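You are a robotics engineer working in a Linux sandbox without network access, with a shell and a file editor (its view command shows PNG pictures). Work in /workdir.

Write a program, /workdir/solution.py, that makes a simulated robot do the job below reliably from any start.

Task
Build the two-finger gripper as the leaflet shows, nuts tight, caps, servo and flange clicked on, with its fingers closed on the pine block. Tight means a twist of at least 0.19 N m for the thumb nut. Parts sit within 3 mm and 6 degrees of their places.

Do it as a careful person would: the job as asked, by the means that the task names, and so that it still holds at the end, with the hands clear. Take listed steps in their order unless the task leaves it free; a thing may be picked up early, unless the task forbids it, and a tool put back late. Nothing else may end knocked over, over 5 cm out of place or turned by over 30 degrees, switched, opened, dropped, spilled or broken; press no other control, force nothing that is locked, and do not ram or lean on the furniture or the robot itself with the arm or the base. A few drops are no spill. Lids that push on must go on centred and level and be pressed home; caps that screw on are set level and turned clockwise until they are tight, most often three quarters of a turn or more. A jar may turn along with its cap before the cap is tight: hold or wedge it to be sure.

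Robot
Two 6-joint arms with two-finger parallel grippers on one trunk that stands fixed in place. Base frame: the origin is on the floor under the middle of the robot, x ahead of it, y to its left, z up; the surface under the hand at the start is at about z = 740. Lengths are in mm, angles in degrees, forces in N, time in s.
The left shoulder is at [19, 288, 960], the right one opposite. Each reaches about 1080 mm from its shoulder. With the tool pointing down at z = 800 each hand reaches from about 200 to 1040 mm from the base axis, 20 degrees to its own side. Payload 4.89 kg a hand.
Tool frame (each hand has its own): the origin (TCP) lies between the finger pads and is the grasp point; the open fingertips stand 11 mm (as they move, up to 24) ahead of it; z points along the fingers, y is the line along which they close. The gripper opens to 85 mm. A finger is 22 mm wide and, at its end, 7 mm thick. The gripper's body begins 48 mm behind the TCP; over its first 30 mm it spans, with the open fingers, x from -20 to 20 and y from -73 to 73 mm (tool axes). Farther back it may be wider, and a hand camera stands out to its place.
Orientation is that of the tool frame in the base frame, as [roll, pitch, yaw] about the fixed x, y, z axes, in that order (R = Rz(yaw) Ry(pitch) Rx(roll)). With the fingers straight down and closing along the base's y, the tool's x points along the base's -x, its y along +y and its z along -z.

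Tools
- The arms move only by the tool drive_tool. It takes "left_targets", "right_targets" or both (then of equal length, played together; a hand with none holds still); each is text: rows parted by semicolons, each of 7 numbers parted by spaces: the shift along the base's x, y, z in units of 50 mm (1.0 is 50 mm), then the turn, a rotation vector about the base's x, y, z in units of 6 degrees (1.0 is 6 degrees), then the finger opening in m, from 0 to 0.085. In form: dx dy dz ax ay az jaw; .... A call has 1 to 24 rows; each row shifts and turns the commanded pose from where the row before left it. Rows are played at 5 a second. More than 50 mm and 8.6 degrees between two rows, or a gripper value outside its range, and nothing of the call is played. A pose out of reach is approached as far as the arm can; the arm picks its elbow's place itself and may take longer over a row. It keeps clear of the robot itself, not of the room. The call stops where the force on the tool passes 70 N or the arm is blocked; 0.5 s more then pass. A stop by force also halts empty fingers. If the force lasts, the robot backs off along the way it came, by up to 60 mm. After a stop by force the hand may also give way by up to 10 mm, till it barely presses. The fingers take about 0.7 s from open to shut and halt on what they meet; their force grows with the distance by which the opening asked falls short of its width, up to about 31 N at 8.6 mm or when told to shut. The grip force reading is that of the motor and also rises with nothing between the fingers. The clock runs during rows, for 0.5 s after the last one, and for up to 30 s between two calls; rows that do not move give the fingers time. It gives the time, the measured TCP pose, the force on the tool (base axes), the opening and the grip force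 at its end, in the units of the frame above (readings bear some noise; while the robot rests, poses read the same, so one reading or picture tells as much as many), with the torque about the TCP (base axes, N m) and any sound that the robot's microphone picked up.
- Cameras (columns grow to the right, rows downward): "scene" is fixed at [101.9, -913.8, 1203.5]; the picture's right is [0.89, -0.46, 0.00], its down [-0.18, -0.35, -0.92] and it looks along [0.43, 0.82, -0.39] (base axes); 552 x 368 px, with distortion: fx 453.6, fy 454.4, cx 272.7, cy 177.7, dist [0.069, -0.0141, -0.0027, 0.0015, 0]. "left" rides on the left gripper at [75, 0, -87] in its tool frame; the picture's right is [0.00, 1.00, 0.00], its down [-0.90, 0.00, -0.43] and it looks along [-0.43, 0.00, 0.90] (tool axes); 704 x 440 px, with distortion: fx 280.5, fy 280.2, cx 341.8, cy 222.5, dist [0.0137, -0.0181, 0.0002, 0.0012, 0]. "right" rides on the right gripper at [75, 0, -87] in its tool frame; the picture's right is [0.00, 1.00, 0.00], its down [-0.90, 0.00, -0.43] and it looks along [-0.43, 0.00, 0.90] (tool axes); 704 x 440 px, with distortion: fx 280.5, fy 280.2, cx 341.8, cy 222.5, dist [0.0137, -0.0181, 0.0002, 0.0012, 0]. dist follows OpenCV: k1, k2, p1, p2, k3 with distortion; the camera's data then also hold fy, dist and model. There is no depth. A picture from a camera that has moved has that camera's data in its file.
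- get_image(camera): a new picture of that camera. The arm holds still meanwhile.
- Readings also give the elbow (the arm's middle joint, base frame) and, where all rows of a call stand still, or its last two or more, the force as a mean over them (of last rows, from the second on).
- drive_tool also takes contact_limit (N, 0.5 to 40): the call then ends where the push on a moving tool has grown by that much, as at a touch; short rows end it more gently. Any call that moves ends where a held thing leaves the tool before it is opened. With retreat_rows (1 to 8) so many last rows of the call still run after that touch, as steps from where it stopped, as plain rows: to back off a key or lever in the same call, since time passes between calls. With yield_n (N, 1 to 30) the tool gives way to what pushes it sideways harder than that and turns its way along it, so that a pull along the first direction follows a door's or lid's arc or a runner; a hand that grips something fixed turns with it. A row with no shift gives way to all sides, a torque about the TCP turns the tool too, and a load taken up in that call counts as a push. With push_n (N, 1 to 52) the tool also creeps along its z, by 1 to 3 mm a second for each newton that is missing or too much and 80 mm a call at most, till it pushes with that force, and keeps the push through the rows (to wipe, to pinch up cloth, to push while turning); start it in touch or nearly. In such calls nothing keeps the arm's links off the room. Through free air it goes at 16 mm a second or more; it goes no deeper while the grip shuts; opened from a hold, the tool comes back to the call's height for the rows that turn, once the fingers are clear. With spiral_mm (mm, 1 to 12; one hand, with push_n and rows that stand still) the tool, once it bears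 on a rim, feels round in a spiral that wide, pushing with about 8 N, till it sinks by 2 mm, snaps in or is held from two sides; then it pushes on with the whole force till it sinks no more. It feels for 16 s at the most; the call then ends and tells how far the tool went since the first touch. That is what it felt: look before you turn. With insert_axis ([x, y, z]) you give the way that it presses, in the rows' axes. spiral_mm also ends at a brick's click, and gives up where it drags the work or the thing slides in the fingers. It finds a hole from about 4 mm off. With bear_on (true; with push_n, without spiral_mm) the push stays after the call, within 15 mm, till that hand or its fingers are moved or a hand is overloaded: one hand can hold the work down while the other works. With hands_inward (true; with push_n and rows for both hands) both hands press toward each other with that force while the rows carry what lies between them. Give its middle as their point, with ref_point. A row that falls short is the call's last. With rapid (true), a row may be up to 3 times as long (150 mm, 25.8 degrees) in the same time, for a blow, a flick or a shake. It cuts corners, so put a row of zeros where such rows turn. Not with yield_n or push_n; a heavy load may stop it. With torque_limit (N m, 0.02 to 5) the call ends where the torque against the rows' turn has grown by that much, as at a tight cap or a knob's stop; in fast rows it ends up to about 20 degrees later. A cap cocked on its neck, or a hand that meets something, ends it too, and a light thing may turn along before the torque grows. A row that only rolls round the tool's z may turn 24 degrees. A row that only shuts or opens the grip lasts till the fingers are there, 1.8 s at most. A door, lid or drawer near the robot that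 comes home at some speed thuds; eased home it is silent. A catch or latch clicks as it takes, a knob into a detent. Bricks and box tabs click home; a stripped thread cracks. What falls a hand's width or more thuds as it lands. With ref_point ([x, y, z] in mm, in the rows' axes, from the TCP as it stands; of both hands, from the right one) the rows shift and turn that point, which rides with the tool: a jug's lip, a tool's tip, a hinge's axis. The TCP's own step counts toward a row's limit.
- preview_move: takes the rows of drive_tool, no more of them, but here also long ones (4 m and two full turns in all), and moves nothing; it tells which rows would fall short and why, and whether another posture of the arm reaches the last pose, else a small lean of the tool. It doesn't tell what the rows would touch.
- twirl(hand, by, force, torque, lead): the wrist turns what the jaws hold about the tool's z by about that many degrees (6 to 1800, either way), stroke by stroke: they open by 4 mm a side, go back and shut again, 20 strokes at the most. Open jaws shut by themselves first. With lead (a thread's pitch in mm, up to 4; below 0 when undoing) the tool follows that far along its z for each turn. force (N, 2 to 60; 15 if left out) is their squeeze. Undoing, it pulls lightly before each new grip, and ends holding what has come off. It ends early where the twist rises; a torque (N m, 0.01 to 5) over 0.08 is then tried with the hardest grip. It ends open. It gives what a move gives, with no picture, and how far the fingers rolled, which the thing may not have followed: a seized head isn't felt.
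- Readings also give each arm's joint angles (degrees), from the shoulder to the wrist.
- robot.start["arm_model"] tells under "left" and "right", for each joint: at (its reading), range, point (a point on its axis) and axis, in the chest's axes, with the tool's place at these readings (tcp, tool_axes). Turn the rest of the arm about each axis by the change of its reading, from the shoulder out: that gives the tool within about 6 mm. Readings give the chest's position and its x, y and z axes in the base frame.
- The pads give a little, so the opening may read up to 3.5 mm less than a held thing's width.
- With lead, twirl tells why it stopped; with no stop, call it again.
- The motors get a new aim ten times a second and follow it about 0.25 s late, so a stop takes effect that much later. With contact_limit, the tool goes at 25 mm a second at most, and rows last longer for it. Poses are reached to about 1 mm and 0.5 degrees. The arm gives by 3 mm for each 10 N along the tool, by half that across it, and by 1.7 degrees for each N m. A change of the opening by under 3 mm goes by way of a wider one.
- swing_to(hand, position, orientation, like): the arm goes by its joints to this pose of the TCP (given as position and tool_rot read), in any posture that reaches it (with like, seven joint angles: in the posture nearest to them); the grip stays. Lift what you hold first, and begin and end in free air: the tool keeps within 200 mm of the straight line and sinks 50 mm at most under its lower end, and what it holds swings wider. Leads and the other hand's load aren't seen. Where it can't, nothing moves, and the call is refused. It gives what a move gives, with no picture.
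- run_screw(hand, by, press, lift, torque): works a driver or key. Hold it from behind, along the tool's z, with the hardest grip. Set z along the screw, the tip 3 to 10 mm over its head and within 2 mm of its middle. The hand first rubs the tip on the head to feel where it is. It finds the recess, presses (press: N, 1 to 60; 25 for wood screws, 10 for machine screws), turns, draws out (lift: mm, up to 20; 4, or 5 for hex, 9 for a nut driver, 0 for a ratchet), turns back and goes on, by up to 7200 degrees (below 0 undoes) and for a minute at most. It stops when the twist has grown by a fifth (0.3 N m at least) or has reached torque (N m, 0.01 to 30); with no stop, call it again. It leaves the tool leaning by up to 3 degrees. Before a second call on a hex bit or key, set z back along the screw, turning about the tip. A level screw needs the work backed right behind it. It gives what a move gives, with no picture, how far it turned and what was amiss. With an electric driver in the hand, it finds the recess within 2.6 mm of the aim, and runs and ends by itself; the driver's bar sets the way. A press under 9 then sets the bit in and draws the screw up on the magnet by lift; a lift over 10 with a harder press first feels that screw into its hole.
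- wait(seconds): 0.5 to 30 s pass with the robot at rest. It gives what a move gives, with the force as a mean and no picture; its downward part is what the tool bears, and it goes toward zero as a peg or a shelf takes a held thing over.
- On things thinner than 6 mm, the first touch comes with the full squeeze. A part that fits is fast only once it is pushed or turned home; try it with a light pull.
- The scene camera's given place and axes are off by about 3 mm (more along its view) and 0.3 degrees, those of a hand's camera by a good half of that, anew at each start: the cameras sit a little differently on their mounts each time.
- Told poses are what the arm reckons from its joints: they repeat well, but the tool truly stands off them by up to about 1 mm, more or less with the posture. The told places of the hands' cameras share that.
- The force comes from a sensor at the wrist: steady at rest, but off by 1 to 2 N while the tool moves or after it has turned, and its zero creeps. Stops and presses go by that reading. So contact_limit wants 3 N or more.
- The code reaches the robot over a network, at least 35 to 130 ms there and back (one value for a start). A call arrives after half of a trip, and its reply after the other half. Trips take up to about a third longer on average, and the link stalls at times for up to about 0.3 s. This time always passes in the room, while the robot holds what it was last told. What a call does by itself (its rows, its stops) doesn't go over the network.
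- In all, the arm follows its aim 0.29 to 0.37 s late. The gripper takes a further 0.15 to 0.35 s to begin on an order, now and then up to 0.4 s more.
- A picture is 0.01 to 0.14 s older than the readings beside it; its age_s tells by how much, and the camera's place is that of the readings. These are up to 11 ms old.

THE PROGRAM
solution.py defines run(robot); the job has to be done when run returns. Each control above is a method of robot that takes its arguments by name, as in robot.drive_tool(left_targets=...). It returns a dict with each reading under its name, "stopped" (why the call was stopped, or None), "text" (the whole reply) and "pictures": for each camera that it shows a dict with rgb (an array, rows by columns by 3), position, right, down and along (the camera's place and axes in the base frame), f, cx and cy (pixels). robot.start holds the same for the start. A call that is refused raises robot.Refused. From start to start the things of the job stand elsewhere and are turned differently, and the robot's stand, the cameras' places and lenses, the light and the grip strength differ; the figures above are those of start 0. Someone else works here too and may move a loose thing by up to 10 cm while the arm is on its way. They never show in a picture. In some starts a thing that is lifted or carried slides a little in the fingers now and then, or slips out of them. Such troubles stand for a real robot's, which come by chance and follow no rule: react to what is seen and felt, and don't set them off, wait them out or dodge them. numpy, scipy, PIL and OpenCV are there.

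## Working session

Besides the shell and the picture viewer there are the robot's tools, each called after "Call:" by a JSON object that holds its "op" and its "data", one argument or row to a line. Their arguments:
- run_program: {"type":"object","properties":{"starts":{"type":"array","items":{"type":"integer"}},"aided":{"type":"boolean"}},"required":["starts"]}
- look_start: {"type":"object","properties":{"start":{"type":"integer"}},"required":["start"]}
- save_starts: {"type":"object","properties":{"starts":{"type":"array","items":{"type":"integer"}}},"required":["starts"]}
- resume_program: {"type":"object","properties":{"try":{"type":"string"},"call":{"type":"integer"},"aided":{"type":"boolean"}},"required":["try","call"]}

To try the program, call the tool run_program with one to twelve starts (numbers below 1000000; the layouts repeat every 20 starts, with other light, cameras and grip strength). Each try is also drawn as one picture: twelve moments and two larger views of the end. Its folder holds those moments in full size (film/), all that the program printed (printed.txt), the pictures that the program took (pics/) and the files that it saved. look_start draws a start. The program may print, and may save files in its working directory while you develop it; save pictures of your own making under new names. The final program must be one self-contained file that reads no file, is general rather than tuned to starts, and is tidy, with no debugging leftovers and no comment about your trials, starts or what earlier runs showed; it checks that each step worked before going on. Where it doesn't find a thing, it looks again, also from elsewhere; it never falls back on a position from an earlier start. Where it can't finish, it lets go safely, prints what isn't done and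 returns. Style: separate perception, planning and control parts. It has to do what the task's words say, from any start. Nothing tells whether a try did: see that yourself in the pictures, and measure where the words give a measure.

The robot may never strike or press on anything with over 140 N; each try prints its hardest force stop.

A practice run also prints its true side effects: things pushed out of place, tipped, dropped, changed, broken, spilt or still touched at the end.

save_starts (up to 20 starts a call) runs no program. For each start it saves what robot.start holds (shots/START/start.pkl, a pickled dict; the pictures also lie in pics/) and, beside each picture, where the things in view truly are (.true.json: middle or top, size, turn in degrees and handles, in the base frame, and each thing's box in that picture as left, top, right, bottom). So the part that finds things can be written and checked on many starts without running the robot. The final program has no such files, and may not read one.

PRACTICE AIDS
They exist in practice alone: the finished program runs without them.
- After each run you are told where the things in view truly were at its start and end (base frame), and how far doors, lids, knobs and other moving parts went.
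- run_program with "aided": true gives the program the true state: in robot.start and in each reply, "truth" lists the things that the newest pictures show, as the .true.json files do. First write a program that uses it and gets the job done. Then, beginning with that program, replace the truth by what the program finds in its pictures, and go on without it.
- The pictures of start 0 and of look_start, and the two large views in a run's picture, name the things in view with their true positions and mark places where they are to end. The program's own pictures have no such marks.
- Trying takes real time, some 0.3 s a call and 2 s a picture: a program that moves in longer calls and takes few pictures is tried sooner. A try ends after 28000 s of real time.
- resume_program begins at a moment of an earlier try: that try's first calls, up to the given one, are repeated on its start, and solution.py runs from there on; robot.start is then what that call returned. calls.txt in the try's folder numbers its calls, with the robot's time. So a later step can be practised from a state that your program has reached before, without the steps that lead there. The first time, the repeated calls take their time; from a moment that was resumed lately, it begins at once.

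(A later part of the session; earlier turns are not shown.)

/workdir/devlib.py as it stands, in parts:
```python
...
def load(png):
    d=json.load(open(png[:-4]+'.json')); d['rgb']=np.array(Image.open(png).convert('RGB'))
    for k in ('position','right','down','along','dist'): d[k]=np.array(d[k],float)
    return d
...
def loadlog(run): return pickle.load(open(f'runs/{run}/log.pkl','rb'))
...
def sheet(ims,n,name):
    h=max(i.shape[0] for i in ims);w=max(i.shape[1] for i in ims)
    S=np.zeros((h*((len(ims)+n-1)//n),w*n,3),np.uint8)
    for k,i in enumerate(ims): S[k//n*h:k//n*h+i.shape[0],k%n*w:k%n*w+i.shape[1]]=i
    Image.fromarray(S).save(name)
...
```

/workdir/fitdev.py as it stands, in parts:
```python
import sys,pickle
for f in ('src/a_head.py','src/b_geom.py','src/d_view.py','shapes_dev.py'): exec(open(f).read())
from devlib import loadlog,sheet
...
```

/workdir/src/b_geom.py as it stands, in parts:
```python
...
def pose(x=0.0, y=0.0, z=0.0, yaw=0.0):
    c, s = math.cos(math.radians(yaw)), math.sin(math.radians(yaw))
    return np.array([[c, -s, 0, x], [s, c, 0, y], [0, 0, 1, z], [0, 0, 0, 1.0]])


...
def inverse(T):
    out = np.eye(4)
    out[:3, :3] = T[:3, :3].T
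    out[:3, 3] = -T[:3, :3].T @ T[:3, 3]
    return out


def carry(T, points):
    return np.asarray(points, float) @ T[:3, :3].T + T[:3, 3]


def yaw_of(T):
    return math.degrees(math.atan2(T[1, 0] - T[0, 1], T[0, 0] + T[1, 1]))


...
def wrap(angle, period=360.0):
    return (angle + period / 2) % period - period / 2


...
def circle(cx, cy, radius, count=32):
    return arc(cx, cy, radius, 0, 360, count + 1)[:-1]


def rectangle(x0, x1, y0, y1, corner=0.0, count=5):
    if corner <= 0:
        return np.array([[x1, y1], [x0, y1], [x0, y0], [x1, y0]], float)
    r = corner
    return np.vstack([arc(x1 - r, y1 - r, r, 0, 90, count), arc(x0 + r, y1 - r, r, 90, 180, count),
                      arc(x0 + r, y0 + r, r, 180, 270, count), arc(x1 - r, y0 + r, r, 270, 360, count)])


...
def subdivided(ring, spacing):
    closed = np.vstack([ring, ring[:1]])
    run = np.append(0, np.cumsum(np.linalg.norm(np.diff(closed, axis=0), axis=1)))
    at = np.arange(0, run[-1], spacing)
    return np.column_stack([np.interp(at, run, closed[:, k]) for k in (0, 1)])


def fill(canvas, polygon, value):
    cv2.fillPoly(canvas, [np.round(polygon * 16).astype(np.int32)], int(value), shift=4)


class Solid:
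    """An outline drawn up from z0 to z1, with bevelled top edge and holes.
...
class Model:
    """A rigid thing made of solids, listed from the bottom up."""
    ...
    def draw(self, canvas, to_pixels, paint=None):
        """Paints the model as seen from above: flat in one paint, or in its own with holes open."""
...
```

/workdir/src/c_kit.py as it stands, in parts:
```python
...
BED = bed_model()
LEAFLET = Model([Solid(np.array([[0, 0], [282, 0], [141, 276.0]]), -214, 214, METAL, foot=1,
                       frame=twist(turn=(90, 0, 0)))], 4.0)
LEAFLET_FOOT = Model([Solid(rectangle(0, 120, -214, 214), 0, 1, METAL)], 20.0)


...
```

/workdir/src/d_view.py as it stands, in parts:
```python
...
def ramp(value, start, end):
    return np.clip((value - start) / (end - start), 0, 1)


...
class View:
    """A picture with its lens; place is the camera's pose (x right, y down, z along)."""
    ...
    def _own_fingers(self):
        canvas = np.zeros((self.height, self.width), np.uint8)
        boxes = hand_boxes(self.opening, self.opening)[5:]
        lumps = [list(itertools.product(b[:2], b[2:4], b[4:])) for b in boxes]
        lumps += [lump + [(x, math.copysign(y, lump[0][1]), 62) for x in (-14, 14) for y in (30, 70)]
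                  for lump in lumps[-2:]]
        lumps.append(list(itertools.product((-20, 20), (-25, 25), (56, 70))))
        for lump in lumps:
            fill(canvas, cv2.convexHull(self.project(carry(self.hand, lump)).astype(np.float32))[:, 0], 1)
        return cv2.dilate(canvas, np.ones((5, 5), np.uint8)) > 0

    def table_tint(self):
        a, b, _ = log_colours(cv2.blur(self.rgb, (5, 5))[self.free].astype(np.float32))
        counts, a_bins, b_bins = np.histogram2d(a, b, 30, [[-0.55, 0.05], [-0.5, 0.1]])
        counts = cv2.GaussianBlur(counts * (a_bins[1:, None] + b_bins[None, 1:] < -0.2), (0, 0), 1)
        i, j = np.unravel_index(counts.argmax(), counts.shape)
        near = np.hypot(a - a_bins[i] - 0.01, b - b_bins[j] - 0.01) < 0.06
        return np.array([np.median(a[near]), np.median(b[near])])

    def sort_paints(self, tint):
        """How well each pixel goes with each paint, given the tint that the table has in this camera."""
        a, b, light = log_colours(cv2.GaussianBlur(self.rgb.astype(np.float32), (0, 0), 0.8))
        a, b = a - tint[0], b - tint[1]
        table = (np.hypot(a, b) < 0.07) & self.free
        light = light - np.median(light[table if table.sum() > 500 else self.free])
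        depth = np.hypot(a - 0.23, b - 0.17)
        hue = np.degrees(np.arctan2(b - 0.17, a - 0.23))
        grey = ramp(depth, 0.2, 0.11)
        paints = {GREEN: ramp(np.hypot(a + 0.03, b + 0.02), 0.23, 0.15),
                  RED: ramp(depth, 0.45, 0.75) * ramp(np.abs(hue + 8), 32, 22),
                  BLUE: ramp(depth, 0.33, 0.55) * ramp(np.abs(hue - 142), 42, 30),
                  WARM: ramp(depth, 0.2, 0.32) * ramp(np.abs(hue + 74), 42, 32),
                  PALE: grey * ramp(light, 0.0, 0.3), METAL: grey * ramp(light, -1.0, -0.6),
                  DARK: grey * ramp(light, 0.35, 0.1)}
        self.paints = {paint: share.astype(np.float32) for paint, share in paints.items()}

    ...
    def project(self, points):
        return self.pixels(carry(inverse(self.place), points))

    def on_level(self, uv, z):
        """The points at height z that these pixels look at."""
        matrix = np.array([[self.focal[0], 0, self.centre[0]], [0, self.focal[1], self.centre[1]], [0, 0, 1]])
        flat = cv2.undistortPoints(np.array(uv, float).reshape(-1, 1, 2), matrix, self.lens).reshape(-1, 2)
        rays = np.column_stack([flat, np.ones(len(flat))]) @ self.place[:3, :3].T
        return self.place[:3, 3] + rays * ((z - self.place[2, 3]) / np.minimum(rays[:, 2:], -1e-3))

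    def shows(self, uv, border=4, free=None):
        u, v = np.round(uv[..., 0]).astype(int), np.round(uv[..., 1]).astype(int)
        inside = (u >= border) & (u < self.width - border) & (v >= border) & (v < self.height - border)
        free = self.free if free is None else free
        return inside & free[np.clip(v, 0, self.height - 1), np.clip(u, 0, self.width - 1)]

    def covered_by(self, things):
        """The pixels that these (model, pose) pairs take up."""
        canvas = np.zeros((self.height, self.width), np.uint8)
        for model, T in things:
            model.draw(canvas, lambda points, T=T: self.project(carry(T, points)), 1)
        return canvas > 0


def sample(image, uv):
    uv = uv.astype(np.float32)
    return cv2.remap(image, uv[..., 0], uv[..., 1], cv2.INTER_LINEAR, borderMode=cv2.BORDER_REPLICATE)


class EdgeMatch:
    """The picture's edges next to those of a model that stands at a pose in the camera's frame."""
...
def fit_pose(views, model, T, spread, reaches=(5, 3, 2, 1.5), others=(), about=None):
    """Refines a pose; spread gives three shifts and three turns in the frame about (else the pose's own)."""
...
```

```bash
cd /workdir; cat > src/e_find.py <<'E'
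# ======================================================================================
# Perception: finding things on the table
# ======================================================================================

def paints_of(model):
    return list(dict.fromkeys(solid.paint for solid in model.solids))


def body_and_ring(stencil):
    body = (stencil > 0) & (stencil != HOLE)
    return body, (cv2.dilate(body.astype(np.uint8), np.ones((7, 7), np.uint8)) > 0) & ~body


class Chart:
    """The paints that one or more pictures agree on, laid out on a level plane."""

    def __init__(self, views, level, low, high, cell, paints, free=None):
        self.level, self.low, self.cell = level, np.array(low, float), cell
        x, y = np.meshgrid(np.arange(low[0], high[0], cell), np.arange(low[1], high[1], cell))
        self.points = np.stack([x, y, np.full_like(x, level)], -1)
        self.seen = np.zeros(x.shape, bool)
        self.shares = {paint: np.full(x.shape, float(paint != GREEN), np.float32) for paint in paints}
        for view in views:
            uv = view.project(self.points)
            shown = view.shows(uv, 1, free)
            self.seen |= shown
            for paint, share in self.shares.items():
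                merge = np.maximum if paint == GREEN else np.minimum
                share[shown] = merge(share, sample(view.paints[paint], uv))[shown]
        for share in self.shares.values():
            share[~self.seen] = 0

    def flat(self, points, eye):
        """Where points fall on the plane as the eye sees them."""
        return eye[:2] + (points[..., :2] - eye[:2]) * (self.level - eye[2]) / (points[..., 2:] - eye[2])

    def match(self, model, near, eye, yaws, half):
        """For each yaw the best (score, pose) of a model that stands about at the point near."""
        paints = paints_of(model)
        image = np.dstack([self.shares[paint] for paint in paints])
        centred = pose(*-model.middle[:2])
        found = []
        for yaw in yaws:
            T = pose(*near, yaw) @ centred
            stencil = model.draw(np.zeros((2 * half + 1, 2 * half + 1), np.uint8),
                                 lambda points, T=T: (self.flat(carry(T, points), eye) - near[:2]) / self.cell + half)
            body, ring = body_and_ring(stencil)
            layers = np.dstack([(stencil == paint) / max(body.sum(), 1) for paint in paints])
            layers[..., 0] -= ring / max(ring.sum(), 1)
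            _, score, _, at = cv2.minMaxLoc(cv2.matchTemplate(image, layers.astype(np.float32), cv2.TM_CCORR))
            found.append((score, pose(*(self.low + (np.array(at) + half) * self.cell), near[2], yaw) @ centred))
        return found


def likeness(view, model, T, free):
    """How well the paints in and round a model's place go with it, and how much of it shows."""
    uv = view.project(carry(T, model.corners))
    low, high = np.floor(uv.min(0)).astype(int) - 5, np.ceil(uv.max(0)).astype(int) + 6
    if (high < 0).any() or (low > (view.width, view.height)).any() or (high - low).max() > 1200:
        return 0.0, 0.0
    stencil = model.draw(np.zeros((high - low)[::-1], np.uint8), lambda points: view.project(carry(T, points)) - low)
    body, ring = body_and_ring(stencil)
    grid = np.stack(np.meshgrid(np.arange(low[0], high[0]), np.arange(low[1], high[1])), -1)
    shown = view.shows(grid, 1, free)
    if (body & shown).sum() < 20:
        return 0.0, 0.0
    shares = [(paint, sample(view.paints[paint], grid)) for paint in paints_of(model)]
    inside = sum(share[(stencil == paint) & shown].sum() for paint, share in shares) / (body & shown).sum()
    around = shares[0][1][ring & shown].sum() / max((ring & shown).sum(), 1)
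    return float(inside - around), float((body & shown).sum() / body.sum())


class Thing:
    def __init__(self, kind, T):
        self.kind, self.pose = kind, T

    @property
    def middle(self):
        return carry(self.pose, self.kind.model.middle)


class Scene:
    """What is known of the table: the bed, the leaflet, the loose and the mounted parts, other things."""

    def __init__(self, views, level):
        self.level, self.loose, self.mounted = level, [], {}
        self.bed = self._find_fixture(views, BED, BED, range(0, 360, 4), (3, 3, 3, 0, 0, 3))
        self.level = self.bed[2, 3]
        self.leaflet = self._find_fixture(views, LEAFLET_FOOT, LEAFLET, range(-45, 46, 3), (9, 9, 0, 0, 0, 3))
        chart = self._whole_table(views, (GREEN,))
        green = cv2.morphologyEx((chart.shares[GREEN] > 0.8).astype(np.uint8), cv2.MORPH_OPEN, np.ones((5, 5)))
        self.table = cv2.convexHull(chart.points[green > 0][:, :2].astype(np.float32))
        self.others = np.zeros((0, 3))
        self.update(views)
        self.note_others(views)
        self.loose = [thing for thing in self.loose if self._apart_from_others(thing)]

    def _whole_table(self, views, paints):
        return Chart(views, self.level + 5, (100, -950), (1250, 950), 4, paints)

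    def _find_fixture(self, views, outline, model, yaws, spread):
        chart = self._whole_table(views, paints_of(outline))
        near, above = np.array([600, 0, self.level]), np.array([600, 0, 1e6])
        found = chart.match(outline, near, above, yaws, int(outline.radius / chart.cell) + 5)
        T = max(found, key=lambda item: item[0])[1]
        return fit_pose(views, model, T, spread, (7, 5, 3, 2))[0]

    def fixtures(self):
        return [(BED, self.bed), (LEAFLET, self.leaflet)] + [(thing.kind.model, self.bed @ thing.pose)
                                                             for thing in self.mounted.values()]

    def standing(self, without=None):
        return self.fixtures() + [(thing.kind.model, thing.pose) for thing in self.loose if thing is not without]

    def obstacles(self, without=None):
        return np.vstack([carry(T, model.skin) for model, T in self.standing(without)] + [self.others])

    def note_others(self, views):
        """Keeps what stands on the table and is no part of the kit, as a tall obstacle."""
        chart = self._whole_table(views, (GREEN,))
        known, table = np.zeros((2,) + chart.seen.shape, np.uint8)
        for model, T in self.standing():
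            model.draw(known, lambda points, T=T: (carry(T, points)[:, :2] - chart.low) / chart.cell, 1)
        fill(table, (self.table[:, 0] - chart.low) / chart.cell, 1)
        inside = (cv2.erode(table, np.ones((9, 9))) > 0) & (cv2.dilate(known, np.ones((7, 7))) == 0)
        odd = (inside & chart.seen & (chart.shares[GREEN] < 0.4)).astype(np.uint8)
        self.others = chart.points[cv2.morphologyEx(odd, cv2.MORPH_OPEN, np.ones((9, 9))) > 0] + (0, 0, 80)

    def _apart_from_others(self, thing):
        return not len(self.others) or np.linalg.norm(self.others[:, :2] - thing.middle[:2], axis=1).min() > 8

    def judge(self, views, kind, T, known=None):
        """Fits a part to the pictures that show it best; gives its pose and a grade, None if hidden."""
        model, middle = kind.model, carry(T, kind.model.middle)
        beside = [(m, P) for m, P in self.standing(known)
                  if np.linalg.norm(carry(P, m.middle) - middle) < m.radius + model.radius + 130]
        chosen = []
        for view in sorted(views, key=lambda v: np.linalg.norm(v.place[:3, 3] - middle))[:4]:
            free = view.free & ~view.covered_by(beside)
            if len(chosen) < 2 and likeness(view, model, T, free)[1] > 0.6:
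                chosen.append((view, free))
        if not chosen:
            return T, None
        shown = [view for view, _ in chosen]
        T, support = fit_pose(shown, model, T, (5, 5, 0, 0, 0, 8 if kind.period else 0), (5, 3, 2),
                              beside, T @ pose(*model.middle[:2]))
        return T, (np.mean([likeness(view, model, T, free)[0] for view, free in chosen]) + support) / 2

    def update(self, views, near=None):
        """Checks the known parts (near a point) against pictures, drops those gone and adds new ones."""
        for thing in list(self.loose):
            if near is not None and np.linalg.norm(thing.middle[:2] - near[:2]) > 130:
                continue
            T, grade = self.judge(views, thing.kind, thing.pose, thing)
            if grade is not None and grade < GOOD_GRADE:
                self.loose.remove(thing)
            elif grade is not None:
                thing.pose = T
        for _, view, paints, pixels in sorted(self._strange_patches(views), key=lambda patch: patch[0]):
            if view.covered_by(self.standing())[pixels[:, 1], pixels[:, 0]].mean() < 0.5:
                self._identify(views, view, paints, pixels)

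    def _strange_patches(self, views):
        for view in views:
            table = np.zeros(view.free.shape, np.uint8)
            rim = subdivided(self.table[:, 0], 20)
            rim = np.column_stack([rim, np.full(len(rim), self.level)])
            rim = rim[carry(inverse(view.place), rim)[:, 2] > 20]
            fill(table, cv2.convexHull(view.project(rim).astype(np.float32))[:, 0], 1)
            known = cv2.dilate(view.covered_by(self.standing()).astype(np.uint8), np.ones((5, 5)))
            free = view.free & (table > 0) & (known == 0)
            for paints in ((RED,), (BLUE,), (WARM,), (METAL, DARK)):
                mask = free & (np.max([view.paints[paint] for paint in paints], 0) > 0.5)
                count, labels = cv2.connectedComponents(
                    cv2.morphologyEx(mask.astype(np.uint8), cv2.MORPH_OPEN, np.ones((3, 3))))
                for label in np.flatnonzero(np.bincount(labels.ravel(), minlength=count)[1:] > 35) + 1:
                    pixels = np.argwhere(labels == label)[:, ::-1]
                    off = view.on_level(pixels.mean(0), self.level)[0] - view.place[:3, 3]
                    slant = np.linalg.norm(off[:2]) / -off[2]
                    cut = not view.shows(pixels + np.array([[[3, 3]], [[-3, -3]], [[3, -3]], [[-3, 3]]]), 1).all()
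                    if slant < 1.1 and self._apart_from_others(Thing(CAP, pose(*(view.place[:3, 3] + off)))):
                        yield slant + cut, view, paints, pixels

    def _identify(self, views, view, paints, pixels):
        """Adds the part that explains a patch of paint best, if one does."""
        eye = view.place[:3, 3]
        free = view.free & ~view.covered_by(self.standing())
        trials = []
        for kind in KINDS:
            model = kind.model
            if kind.paint not in paints:
                continue
            spread = view.on_level(pixels, self.level + model.middle[2])[:, :2]
            near = np.append(spread.mean(0), self.level)
            size = view.covered_by([(model, pose(*near) @ pose(*-model.middle[:2]))]).sum()
            if not 0.3 * size < len(pixels) < 3 * size:
                continue
            cell = max(0.7, model.radius / 26)
            half = int((model.radius + 0.7 * model.high[2]) / cell) + 5
            margin = half * cell + 8
            low, high = np.percentile(spread, (12, 88), axis=0)
            chart = Chart([view], self.level + model.middle[2], low - margin, high + margin, cell,
                          paints_of(model), free)
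            found = chart.match(model, near, eye, np.arange(0, max(kind.period, 1), 7.5), half)
            score, best = max(found, key=lambda item: item[0])
            trials.append((score, kind, best))
            turned = [item for item in found if abs(wrap(yaw_of(item[1]) - yaw_of(best))) > 100]
            if turned:
                score, T = max(turned, key=lambda item: item[0])
                trials.append((score, kind, T))
        top = max([score for score, _, _ in trials], default=0)
        judged = [(kind,) + self.judge(views, kind, T) for score, kind, T in trials if score > max(0.4, top - 0.2)]
        judged = [item for item in judged if item[2] is not None and item[2] > GOOD_GRADE]
        if judged:
            kind, T, _ = max(judged, key=lambda item: item[2])
            self.loose.append(Thing(kind, T))
E
sed -i 's/^def paints_of(model):/GOOD_GRADE = 0.55\n\n\ndef paints_of(model):/' src/e_find.py
cat > dev.py <<'E'
import sys,pickle,glob,time,json
for f in sorted(glob.glob('/workdir/src/[a-y]_*.py')): exec(compile(open(f).read(),f,'exec'))
from devlib import loadlog,sheet
from PIL import Image
np.set_printoptions(precision=2,suppress=True,linewidth=200)
def oldview(p):
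    H=np.eye(4); H[:3,:3]=p['R']; H[:3,3]=p['tcp']; H=H@TOOL_TO_HAND
    T=np.eye(4); u,_,vt=np.linalg.svd(np.column_stack([p['right'],p['down'],p['along']])); T[:3,:3]=u@vt; T[:3,3]=p['position']
    v=View(p,T,H,p['opening']); v.side=p['hand']; v.tag=p['tag']; return v
def survey(s):
    V=[oldview(p) for p in loadlog(f'{"007" if s<10 else "008"}_start{s}')]
    for h in ('left','right'):
        t=np.median([v.table_tint() for v in V if v.side==h],0)
        for v in V:
            if v.side==h: v.sort_paints(t)
    return V
def overlay(v,items,size=500,full=False,gamma=.7):
    ms=[EdgeMatch(v,m,inverse(v.place)@T,2,[(a,inverse(v.place)@b) for a,b in o]) for m,T,o in items]
    uv=np.vstack([m.uv for m in ms])
    if len(uv)==0: return np.zeros((size,size,3),np.uint8)
    c=(uv.max(0)+uv.min(0))/2; r=np.ptp(uv,axis=0).max()/2+10; dim=np.array([size,size]); s=size/2/r
    if full: c=np.array([352,220.]); s=size/704; dim=np.array([size,int(440*s)])
    im=cv2.warpAffine(v.rgb,np.array([[s,0,dim[0]/2-s*c[0]],[0,s,dim[1]/2-s*c[1]]]),tuple(int(d) for d in dim),flags=cv2.INTER_CUBIC)
    im=(255*(im/255.)**gamma).astype(np.uint8)
    for m in ms:
        for p,o,st in zip(m.uv,m.offset,m.strength):
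            q=(p-c)*s+dim/2; cv2.circle(im,(int(q[0]*8),int(q[1]*8)),6,(0,255,255) if abs(o)<.7 and st>.3 else (255,0,255),-1,cv2.LINE_AA,3)
    return im
E
cat > t8.py <<'E'
from dev import *
want={k.name:1 for k in KINDS}; want.update({'plain link':2,'thumb nut':2,'pivot cap':4,'finger pad':2})
for s in map(int,sys.argv[1:]):
    V=survey(s); t=time.time(); S=Scene(V,740.); t=time.time()-t
    truth=json.load(open(f'shots/{s}/pics/000_scene.true.json'))['things']
    out=[]
    for th in S.loose:
        g=S.judge(V,th.kind,th.pose,th)[1]
        c=[x for x in truth if x['name']==th.kind.name and np.linalg.norm(np.array(x['centre'][:2])-th.middle[:2])<15]
        e=''
        if c:
            d=np.linalg.norm(np.array(c[0]['centre'][:2])-th.middle[:2]); dy=wrap(yaw_of(th.pose)-c[0]['yaw'],th.kind.period) if th.kind.period else 0
            if d>3.5 or abs(dy)>3: e=f'!{d:.0f},{dy:.0f}'
        if e or g is None or g<.72: out.append(f'{th.kind.name}:{g or 0:.2f}{e}')
    cnt={k:sum(th.kind.name==k for th in S.loose)-n for k,n in want.items()}
    print(s,f'{t:.0f}s bed',S.bed[:3,3],round(yaw_of(S.bed),1),'leaf',S.leaflet[:2,3],round(yaw_of(S.leaflet)),'others',len(S.others),{k:v for k,v in cnt.items() if v},out,flush=True)
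    if len(sys.argv)<3:
        ims=[]
        for v in V:
            im=overlay(v,[(m,T,()) for m,T in S.standing()],704,True); im[~v.free,0]+=60
            for q in v.project(S.others): cv2.circle(im,(int(q[0]),int(q[1])),1,(255,0,0))
            ims.append(im)
        sheet(ims,2,'tmp/o.png')
E
python t8.py 0
```

```text
0 6s bed [495.37  88.11 737.71] -90.0 leaf [442.81  69.98] -4 others 4478 {'blue gear link': -1, 'plain link': -1, 'finger pad': -1} ['drive pinion:0.68!2,-18', 'servo:0.68', 'plain link:0.69', 'flange:0.63']
```

View /workdir/tmp/o.png

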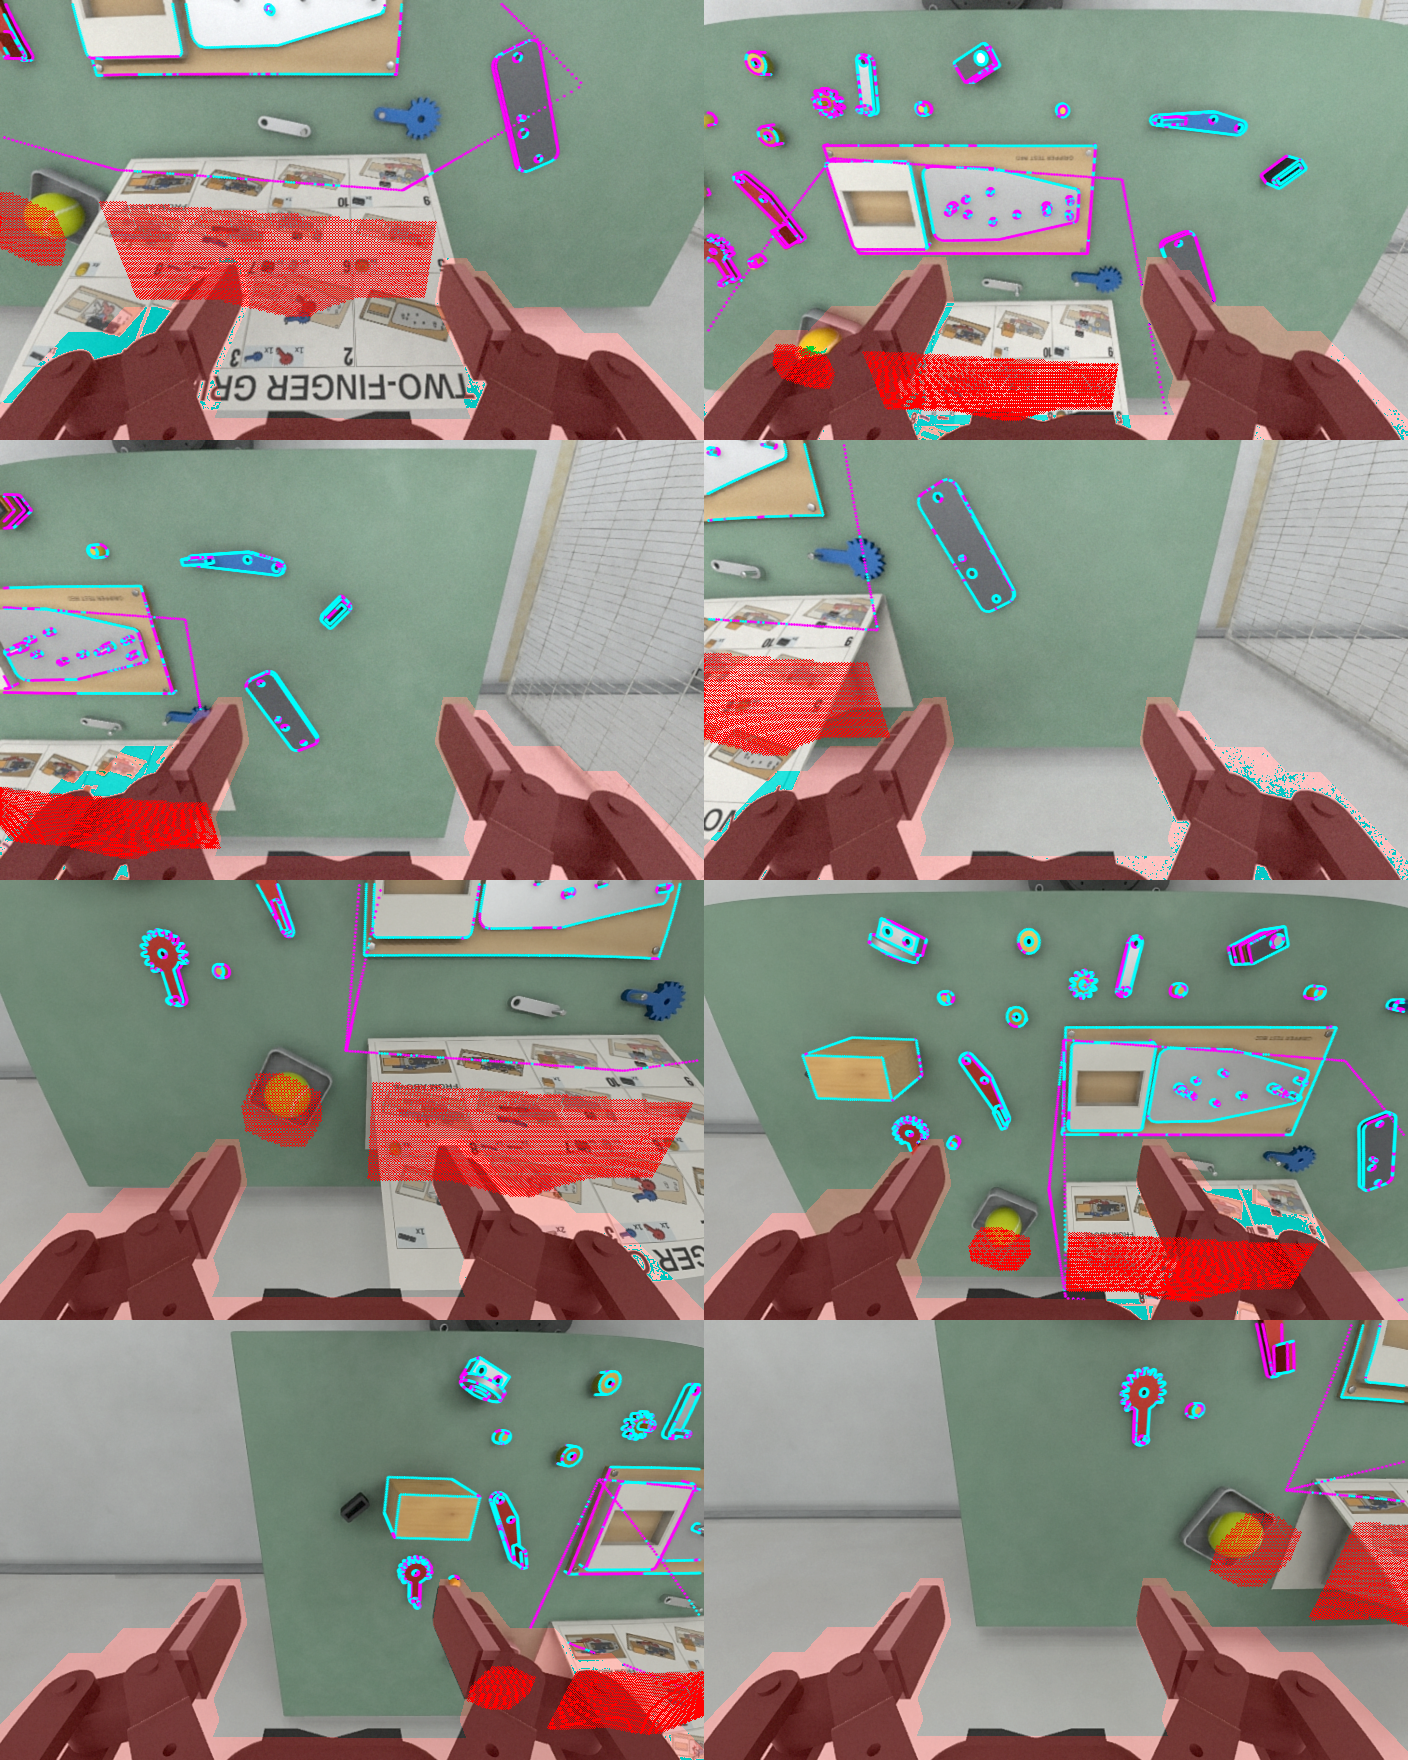

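```bash
cd /workdir; python - <<'E'
s=open('src/e_find.py').read()
s=s.replace('''        self.bed = self._find_fixture(views, BED, BED, range(0, 360, 4), (3, 3, 3, 0, 0, 3))
        self.level = self.bed[2, 3]
        self.leaflet = self._find_fixture(views, LEAFLET_FOOT, LEAFLET, range(-45, 46, 3), (9, 9, 0, 0, 0, 3))
''','''        self.bed = self._find_fixture(views, BED, BED, range(0, 360, 4), [])
        self.leaflet = self._find_fixture(views, LEAFLET_FOOT, LEAFLET, range(-45, 46, 3), [(BED, self.bed)])
''')
s=s.replace('''    def _find_fixture(self, views, outline, model, yaws, spread):
        chart = self._whole_table(views, paints_of(outline))
''','''    def _find_fixture(self, views, outline, model, yaws, known):
        chart = self._whole_table(views, paints_of(outline))
        for share in chart.shares.values():
            share[chart.taken_by(known)] = 0
''')
s=s.replace("return fit_pose(views, model, T, spread, (7, 5, 3, 2))[0]","return fit_pose(views, model, T, (9, 9, 0, 0, 0, 3), (7, 5, 3, 2))[0]")
s=s.replace('''    def flat(self, points, eye):''','''    def taken_by(self, things):
        """The cells under these (model, pose) pairs and next to them."""
        canvas = np.zeros(self.seen.shape, np.uint8)
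        for model, T in things:
            model.draw(canvas, lambda points, T=T: (carry(T, points)[:, :2] - self.low) / self.cell, 1)
        return cv2.dilate(canvas, np.ones((7, 7))) > 0

    def flat(self, points, eye):''')
s=s.replace('''        known, table = np.zeros((2,) + chart.seen.shape, np.uint8)
        for model, T in self.standing():
            model.draw(known, lambda points, T=T: (carry(T, points)[:, :2] - chart.low) / chart.cell, 1)
''','''        table = np.zeros(chart.seen.shape, np.uint8)
''')
s=s.replace("& (cv2.dilate(known, np.ones((7, 7))) == 0)","& ~chart.taken_by(self.standing())")
a=s.index("        chosen = []\n"); b=s.index("    def update(")
s=s[:a]+'''        for view in sorted(views, key=lambda v: np.linalg.norm(v.place[:3, 3] - middle))[:4]:
            free = view.free & ~view.covered_by(beside)
            if likeness(view, model, T, free)[1] > (0.6 if len(views) == 1 else 0.85):
                T, support = fit_pose([view], model, T, (5, 5, 0, 0, 0, 8 if kind.period else 0), (5, 3, 2, 1.5),
                                      beside, T @ pose(*model.middle[:2]))
                return T, (likeness(view, model, T, free)[0] + support) / 2
        return T, None

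'''+s[b:]
s=s.replace("Fits a part to the pictures that show it best","Fits a part to the picture that shows it best")
open('src/e_find.py','w').write(s)
s=open('src/d_view.py').read()
s=s.replace("grey = ramp(depth, 0.2, 0.11)","grey = np.maximum(ramp(depth, 0.2, 0.11), ramp(light, -0.8, -1.1) * ramp(depth, 0.45, 0.3))")
s=s.replace("(25, 25)","(25, 25)").replace("itertools.product((-20, 20), (-25, 25), (56, 70))","itertools.product((-20, 20), (-25, 25), (54, 70))")
open('src/d_view.py','w').write(s)
E
(python t8.py 0 1 2 3 4 5 6 7 8 9 > tmp/a.txt 2>&1 &  python t8.py 10 11 12 13 14 15 16 17 18 19 > tmp/b.txt 2>&1; wait); cat tmp/a.txt tmp/b.txt
```

```text
0 7s bed [495.3   88.33 740.  ] -90.0 leaf [776.52  80.23] 4 others 2363 {'pivot cap': 1} ['drive pinion:0.82!2,-18', 'pivot cap:0.56', 'flange:0.59']
1 7s bed [593.51  -7.52 740.  ] -90.0 leaf [853.33 -46.82] 2 others 1797 {'plain link': 1, 'pivot cap': 2} ['drive pinion:0.79!3,-17', 'servo:0.68', 'pivot cap:0.65', 'pivot cap:0.39', 'plain link:0.00']
2 5s bed [594.37 -12.45 740.  ] -90.1 leaf [ 953.16 -174.55] -34 others 5159 {'pivot cap': 1} ['gear cover:0.72', 'drive pinion:0.79!1,-18', 'servo:0.68', 'flange:0.63', 'plain link:0.72', 'red finger:0.75!5,-1', 'pivot cap:0.63']
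3 8s bed [492.44  -8.8  740.  ] -90.1 leaf [777.47   5.28] 0 others 2333 {'pivot cap': 2} ['plain link:0.82!3,180', 'pine block:0.82!4,0', 'drive pinion:0.81!2,-18', 'red finger:0.76!4,-0', 'pivot cap:0.84!4,0', 'finger pad:0.78!4,-1', 'pivot cap:0.55', 'gear cover:0.80!4,0', 'pivot cap:0.58', 'flange:0.66']
4 6s bed [594.59 -60.73 740.  ] -90.0 leaf [318.85 154.08] -32 others 7320 {'plain link': -1, 'drive pinion': -1, 'gear cover': -1, 'thumb nut': -1, 'blue finger': -1, 'pivot cap': 2} ['flange:0.62', 'servo:0.68', 'pivot cap:0.57', 'pivot cap:0.00', 'pivot cap:0.60']
5 8s bed [542.35  41.63 740.  ] -89.9 leaf [823.51  38.92] 14 others 1670 {'pivot cap': 2} ['thumb nut:0.76!4,0', 'thumb nut:0.71', 'pine block:0.85!4,0', 'drive pinion:0.83!3,-18', 'pivot cap:0.59', 'pivot cap:0.60', 'flange:0.58']
6 5s bed [591.95 -11.7  740.  ] -89.9 leaf [ 279.95 -129.23] 14 others 6123 {'plain link': -1, 'drive pinion': -1, 'thumb nut': -1, 'flange': -1, 'pivot cap': 1, 'finger pad': -2} ['pivot cap:0.00', 'red finger:0.81!4,-0', 'servo:0.68', 'pivot cap:0.84!4,0', 'pine block:0.88!4,1', 'pivot cap:0.62', 'thumb nut:0.58', 'pivot cap:0.68']
7 7s bed [493.99  39.1  740.  ] -90.0 leaf [786.29  69.96] -2 others 1846 {'pivot cap': 2} ['pivot cap:0.55', 'pivot cap:0.61', 'drive pinion:0.76!3,-18']
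8 5s bed [594.4   -8.75 740.  ] -89.9 leaf [786.15 -63.55] 4 others 743 {} ['drive pinion:0.82!2,-18', 'flange:0.57', 'servo:0.71']
9 6s bed [543.44  38.77 740.  ] -89.3 leaf [749.35  41.04] 5 others 662 {} ['thumb nut:0.78!4,0', 'gear cover:0.80!4,-0', 'drive pinion:0.81!3,-18', 'plain link:0.78!4,0', 'blue gear link:0.80!4,-1', 'flange:0.63']
10 7s bed [494.79  92.4  740.  ] -90.0 leaf [790.34 112.84] -3 others 2345 {'pivot cap': 1} ['finger pad:0.79!4,-0', 'drive pinion:0.81!2,18', 'red finger:0.76!4,0', 'servo:0.68', 'flange:0.57', 'pivot cap:0.58', 'red gear link:0.68']
11 8s bed [492.59 -61.98 740.  ] -89.9 leaf [763.81 -90.68] 0 others 1564 {'pivot cap': 2} ['drive pinion:0.79!3,-18', 'flange:0.65', 'pivot cap:0.59', 'red finger:0.73!4,-1', 'pivot cap:0.58']
12 7s bed [594.29 139.34 740.  ] -90.4 leaf [882.74  92.4 ] -17 others 2121 {'thumb nut': 1, 'pivot cap': 1} ['drive pinion:0.80!2,18', 'flange:0.69', 'servo:0.71', 'thumb nut:0.57', 'pivot cap:0.63']
13 8s bed [494.8   42.05 740.  ] -90.0 leaf [ 969.18 -389.07] 0 others 5513 {'pivot cap': 3} ['drive pinion:0.84!2,-18', 'pivot cap:0.63', 'pivot cap:0.66', 'pivot cap:0.64']
14 9s bed [493.25  90.23 740.  ] -89.8 leaf [760.98  24.37] 0 others 1660 {'flange': -1, 'pivot cap': 2} ['plain link:0.84!6,0', 'drive pinion:0.78!3,-18', 'red gear link:0.80!6,0', 'pivot cap:0.81!4,0', 'pivot cap:0.82!5,0', 'thumb nut:0.77!4,0', 'red finger:0.77!5,-1', 'pivot cap:0.60', 'pivot cap:0.54', 'pine block:0.88!4,-1']
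15 7s bed [593.03  41.05 740.  ] -89.9 leaf [821.88  -3.84] -3 others 1616 {'thumb nut': 1, 'pivot cap': 1} ['flange:0.65', 'drive pinion:0.84!1,18', 'pivot cap:0.63', 'thumb nut:0.56']
16 6s bed [593.11 141.91 740.  ] -90.3 leaf [ 914.35 -751.9 ] 43 others 5679 {'thumb nut': 1, 'pivot cap': 2} ['flange:0.68', 'pivot cap:0.78!4,0', 'servo:0.71', 'red finger:0.71', 'drive pinion:0.85!3,-18', 'thumb nut:0.58', 'pivot cap:0.64', 'pivot cap:0.61']
17 7s bed [544.68  40.21 740.  ] -89.9 leaf [950.41 196.4 ] -26 others 4080 {'thumb nut': 1, 'pivot cap': 2} ['pivot cap:0.80!4,0', 'drive pinion:0.84!0,-18', 'flange:0.67', 'pivot cap:0.81!4,0', 'pivot cap:0.82!4,0', 'red finger:0.77!5,-1', 'thumb nut:0.58', 'pivot cap:0.63']
18 8s bed [543.67  89.59 740.  ] -89.6 leaf [847.77 133.47] -13 others 2624 {'thumb nut': 1, 'flange': -1, 'pivot cap': 1} ['gear cover:0.69', 'drive pinion:0.80!1,-18', 'plain link:0.78!4,0', 'finger pad:0.78!4,-0', 'thumb nut:0.54', 'pivot cap:0.63']
19 7s bed [595.25 141.89 740.  ] -89.9 leaf [893.28  96.15] -25 others 1669 {'thumb nut': 1, 'pivot cap': 2} ['flange:0.70', 'drive pinion:0.85!2,18', 'pivot cap:0.58', 'thumb nut:0.75!4,0', 'thumb nut:0.57', 'pivot cap:0.60']
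```

```bash
cd /workdir; python - <<'E'
s=open('src/e_find.py').read()
s=s.replace('''        self.bed = self._find_fixture(views, BED, BED, range(0, 360, 4), [])
        self.leaflet = self._find_fixture(views, LEAFLET_FOOT, LEAFLET, range(-45, 46, 3), [(BED, self.bed)])
        chart = self._whole_table(views, (GREEN,))
''','''        self.bed = self._find_bed(views)
        chart = self._whole_table(views, (GREEN,))
        self.leaflet = self._find_leaflet(views, chart)
''')
a=s.index("    def _find_fixture("); b=s.index("    def fixtures(")
s=s[:a]+'''    def _find_bed(self, views):
        chart = self._whole_table(views, paints_of(BED))
        near, above = np.array([600, 0, self.level]), np.array([600, 0, 1e6])
        found = chart.match(BED, near, above, range(0, 360, 4), int(BED.radius / chart.cell) + 5)
        return fit_pose(views, BED, max(found, key=lambda item: item[0])[1], (9, 9, 0, 0, 0, 3), (7, 5, 3, 2))[0]

    def _find_leaflet(self, views, chart):
        """Looks for its lower edge: table in front of it and at both ends, none behind it."""
        image = (2 * chart.shares[GREEN] - 1) * (chart.seen & ~chart.taken_by([(BED, self.bed)]))
        end, half, found = LEAFLET.high[1], 64, []
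        strips = [(-16, -4, -end, end, 1), (4, 24, -end, end, -1), (4, 50, end + 5, end + 17, 0.4),
                  (4, 50, -end - 17, -end - 5, 0.4)]
        for yaw in range(-45, 46, 2):
            kernel = np.zeros((2 * half + 1, 2 * half + 1), np.float32)
            for *box, weight in strips:
                strip = np.zeros(kernel.shape, np.uint8)
                fill(strip, rectangle(*box) @ pose(yaw=yaw)[:2, :2].T / chart.cell + half, 1)
                kernel += weight * strip / strip.sum()
            _, score, _, at = cv2.minMaxLoc(cv2.filter2D(image, -1, kernel, borderType=cv2.BORDER_CONSTANT))
            found.append((score, pose(*(chart.low + np.array(at) * chart.cell), self.level, yaw)))
        return fit_pose(views, LEAFLET, max(found, key=lambda item: item[0])[1], (6, 6, 0, 0, 0, 2), (5, 3, 2))[0]

'''+s[b:]
open('src/e_find.py','w').write(s)
s=open('src/c_kit.py').read()
s=s.replace("LEAFLET_FOOT = Model([Solid(rectangle(0, 120, -214, 214), 0, 1, METAL)], 20.0)\n","")
open('src/c_kit.py','w').write(s)
E
cat > t9.py <<'E'
from dev import *
from scipy.optimize import minimize
D=[]
for s in (0,2,5,8,13,17):
    V=survey(s); S=Scene.__new__(Scene); S.level=740.; S.bed=S._find_bed(V); S.leaflet=S._find_leaflet(V,S._whole_table(V,(GREEN,))); print(s,S.leaflet[:2,3],yaw_of(S.leaflet)); D.append((V,S.leaflet))
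ims=[overlay(V[k],[(LEAFLET,T,())],600,True) for V,T in D[1:4] for k in (0,3,7)]
sheet(ims,3,'tmp/o.png')
E
python t9.py
```

```text
Traceback (most recent call last):
  File "/workdir/t9.py", line 5, in <module>
    V=survey(s); S=Scene.__new__(Scene); S.level=740.; S.bed=S._find_bed(V); S.leaflet=S._find_leaflet(V,S._whole_table(V,(GREEN,))); print(s,S.leaflet[:2,3],yaw_of(S.leaflet)); D.append((V,S.leaflet))
                                                                                       ~~~~~~~~~~~~~~~^^^^^^^^^^^^^^^^^^^^^^^^^^^^^^
  File "/workdir/src/e_find.py", line 127, in _find_leaflet
    kernel += weight * strip / strip.sum()
              ~~~~~~~^~~~~~~
OverflowError: Python integer -1 out of bounds for uint8
```

View /workdir/tmp/o.png

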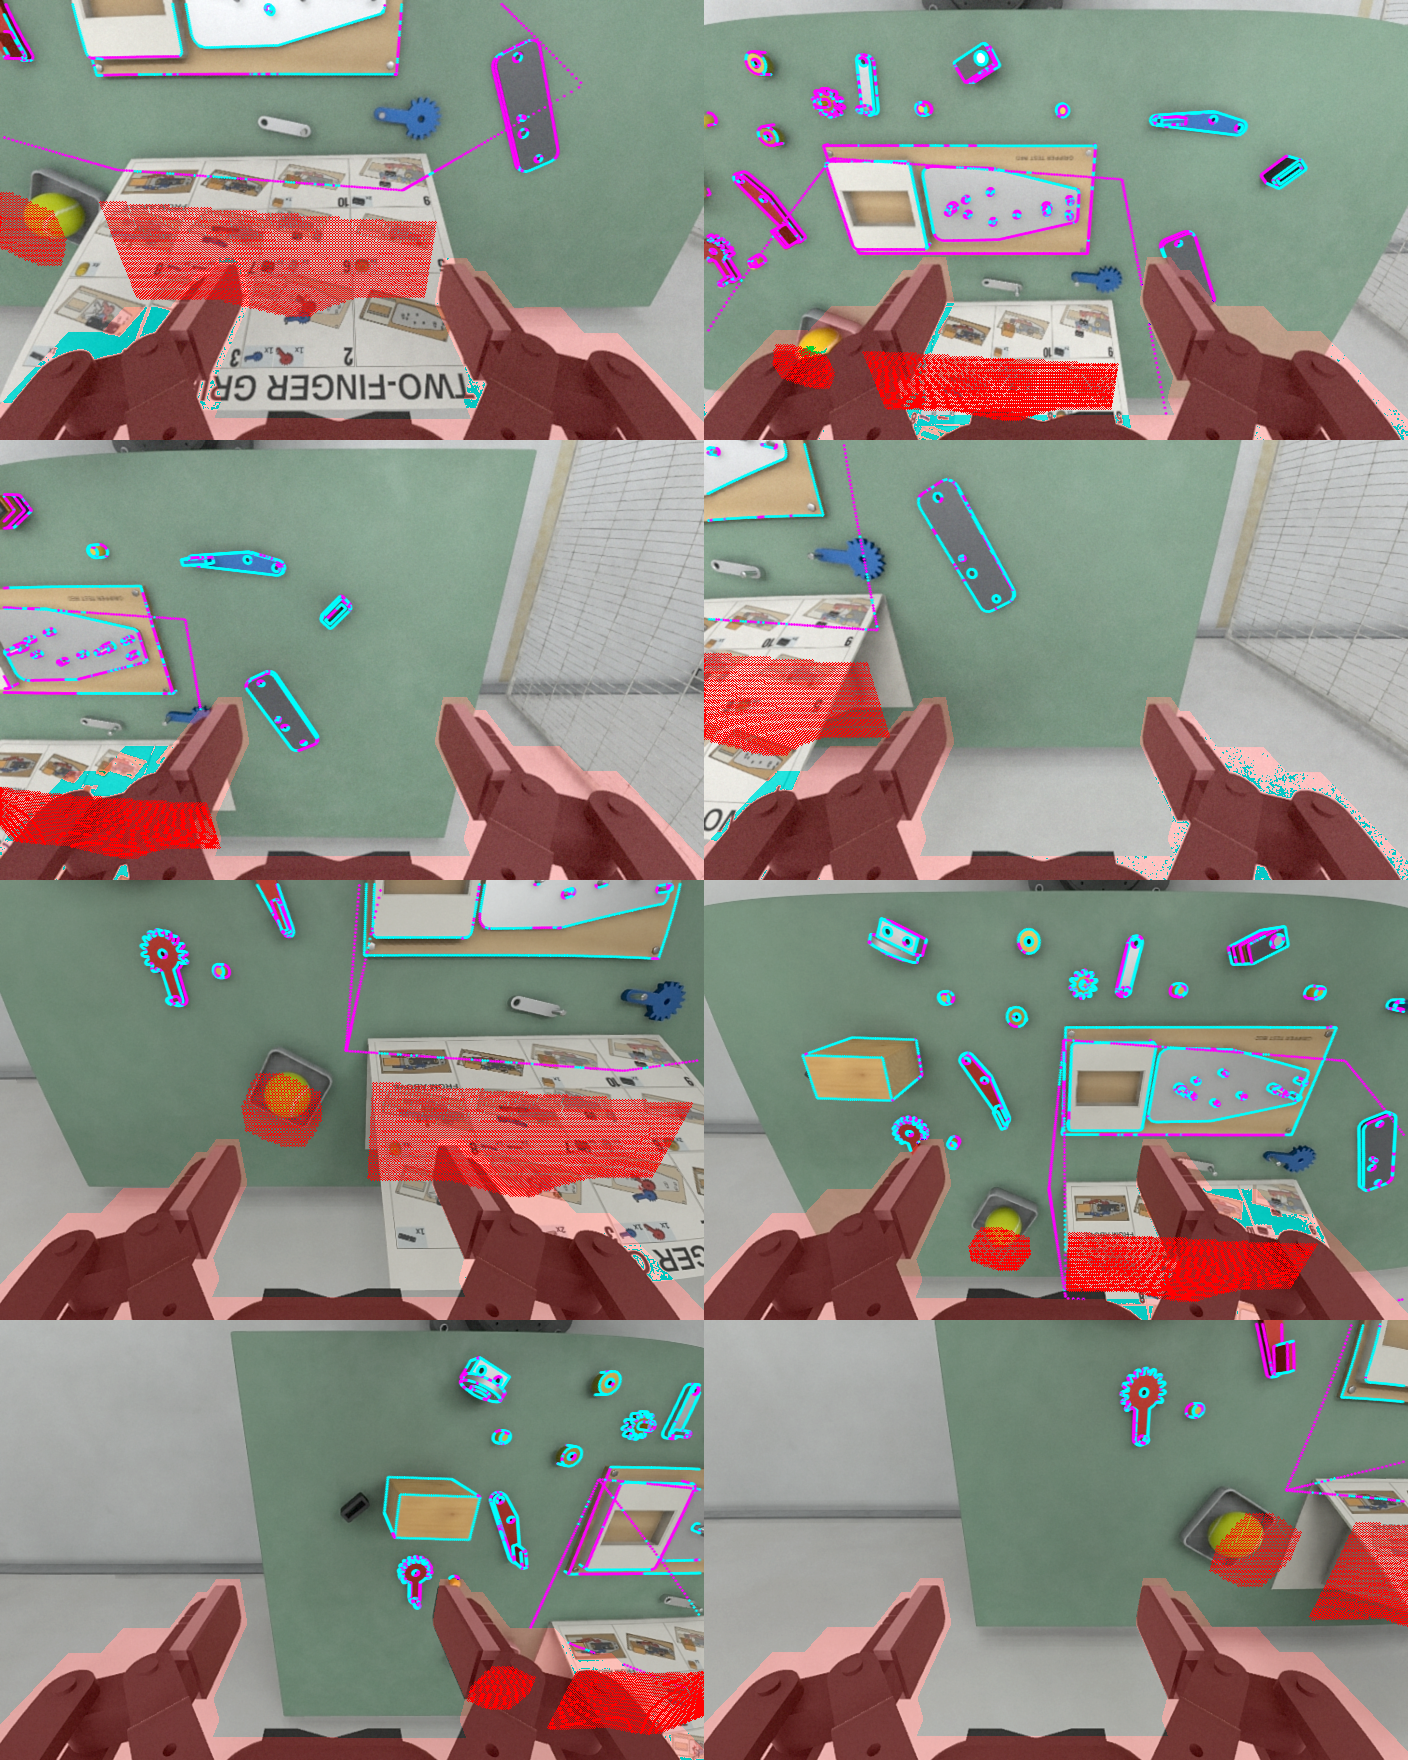

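```bash
cd /workdir; sed -i 's|kernel += weight \* strip / strip.sum()|kernel += strip / strip.sum() * weight|' src/e_find.py; python t9.py && (python t8.py 0 1 2 3 4 5 6 7 8 9 > tmp/a.txt 2>&1 &  python t8.py 10 11 12 13 14 15 16 17 18 19 > tmp/b.txt 2>&1; wait); cat tmp/a.txt tmp/b.txt | sed -E "s/'[a-z ]+:0.[789][0-9]![0-9],-?(0|1|17|18)'(, )?//g; s/bed.*leaf//"
```

```text
0 [687.29  80.83] 0.906611762734655
2 [800.41 -13.35] -7.943634173221619
5 [758.75  21.24] 14.660168021312865
8 [786.31 -72.99] 4.097889927173416
13 [698.37   9.54] -8.52148488688535
17 [764.67  81.1 ] -7.1278674148568415
0 7s  [687.29  80.83] 1 others 583 {} ['flange:0.59']
1 7s  [788.38 -39.15] 0 others 646 {} ['servo:0.68']
2 7s  [800.41 -13.35] -8 others 614 {} ['gear cover:0.72', 'servo:0.68', 'flange:0.63', 'plain link:0.72', ]
3 7s  [683.1   16.34] -2 others 619 {} ['plain link:0.82!3,180', 'flange:0.66']
4 6s  [728.28  25.03] -2 others 587 {} ['flange:0.62', 'blue finger:0.71', 'servo:0.68', 'thumb nut:0.71']
5 8s  [758.75  21.24] 15 others 629 {} ['thumb nut:0.71', 'flange:0.58']
6 7s  [812.4   27.21] -12 others 642 {} ['servo:0.68', 'flange:0.63', ]
7 7s  [707.81  58.21] 5 others 510 {} []
8 6s  [786.31 -72.99] 4 others 595 {} ['flange:0.57', 'servo:0.71']
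9 7s  [750.18  42.82] 4 others 662 {} ['flange:0.63']
10 6s  [702.43  96.83] 8 others 565 {} ['servo:0.68', 'flange:0.57', 'red gear link:0.68']
11 7s  [698.19 -63.2 ] -10 others 581 {} ['flange:0.65', ]
12 7s  [788.8  109.12] -10 others 550 {} ['flange:0.69', 'servo:0.71']
13 7s  [698.37   9.54] -9 others 614 {} []
14 8s  [692.18  15.2 ] 4 others 575 {'flange': -1} []
15 6s  [754.79  12.52] -8 others 648 {} ['flange:0.65', ]
16 6s  [790.59 174.52] -6 others 585 {} ['flange:0.68', 'servo:0.71', 'red finger:0.71', ]
17 6s  [764.67  81.1 ] -7 others 611 {} ['flange:0.67', ]
18 8s  [735.98 119.76] 4 others 624 {'flange': -1} ['gear cover:0.69', ]
19 7s  [808.12 119.53] -14 others 527 {} ['flange:0.70', ]
```

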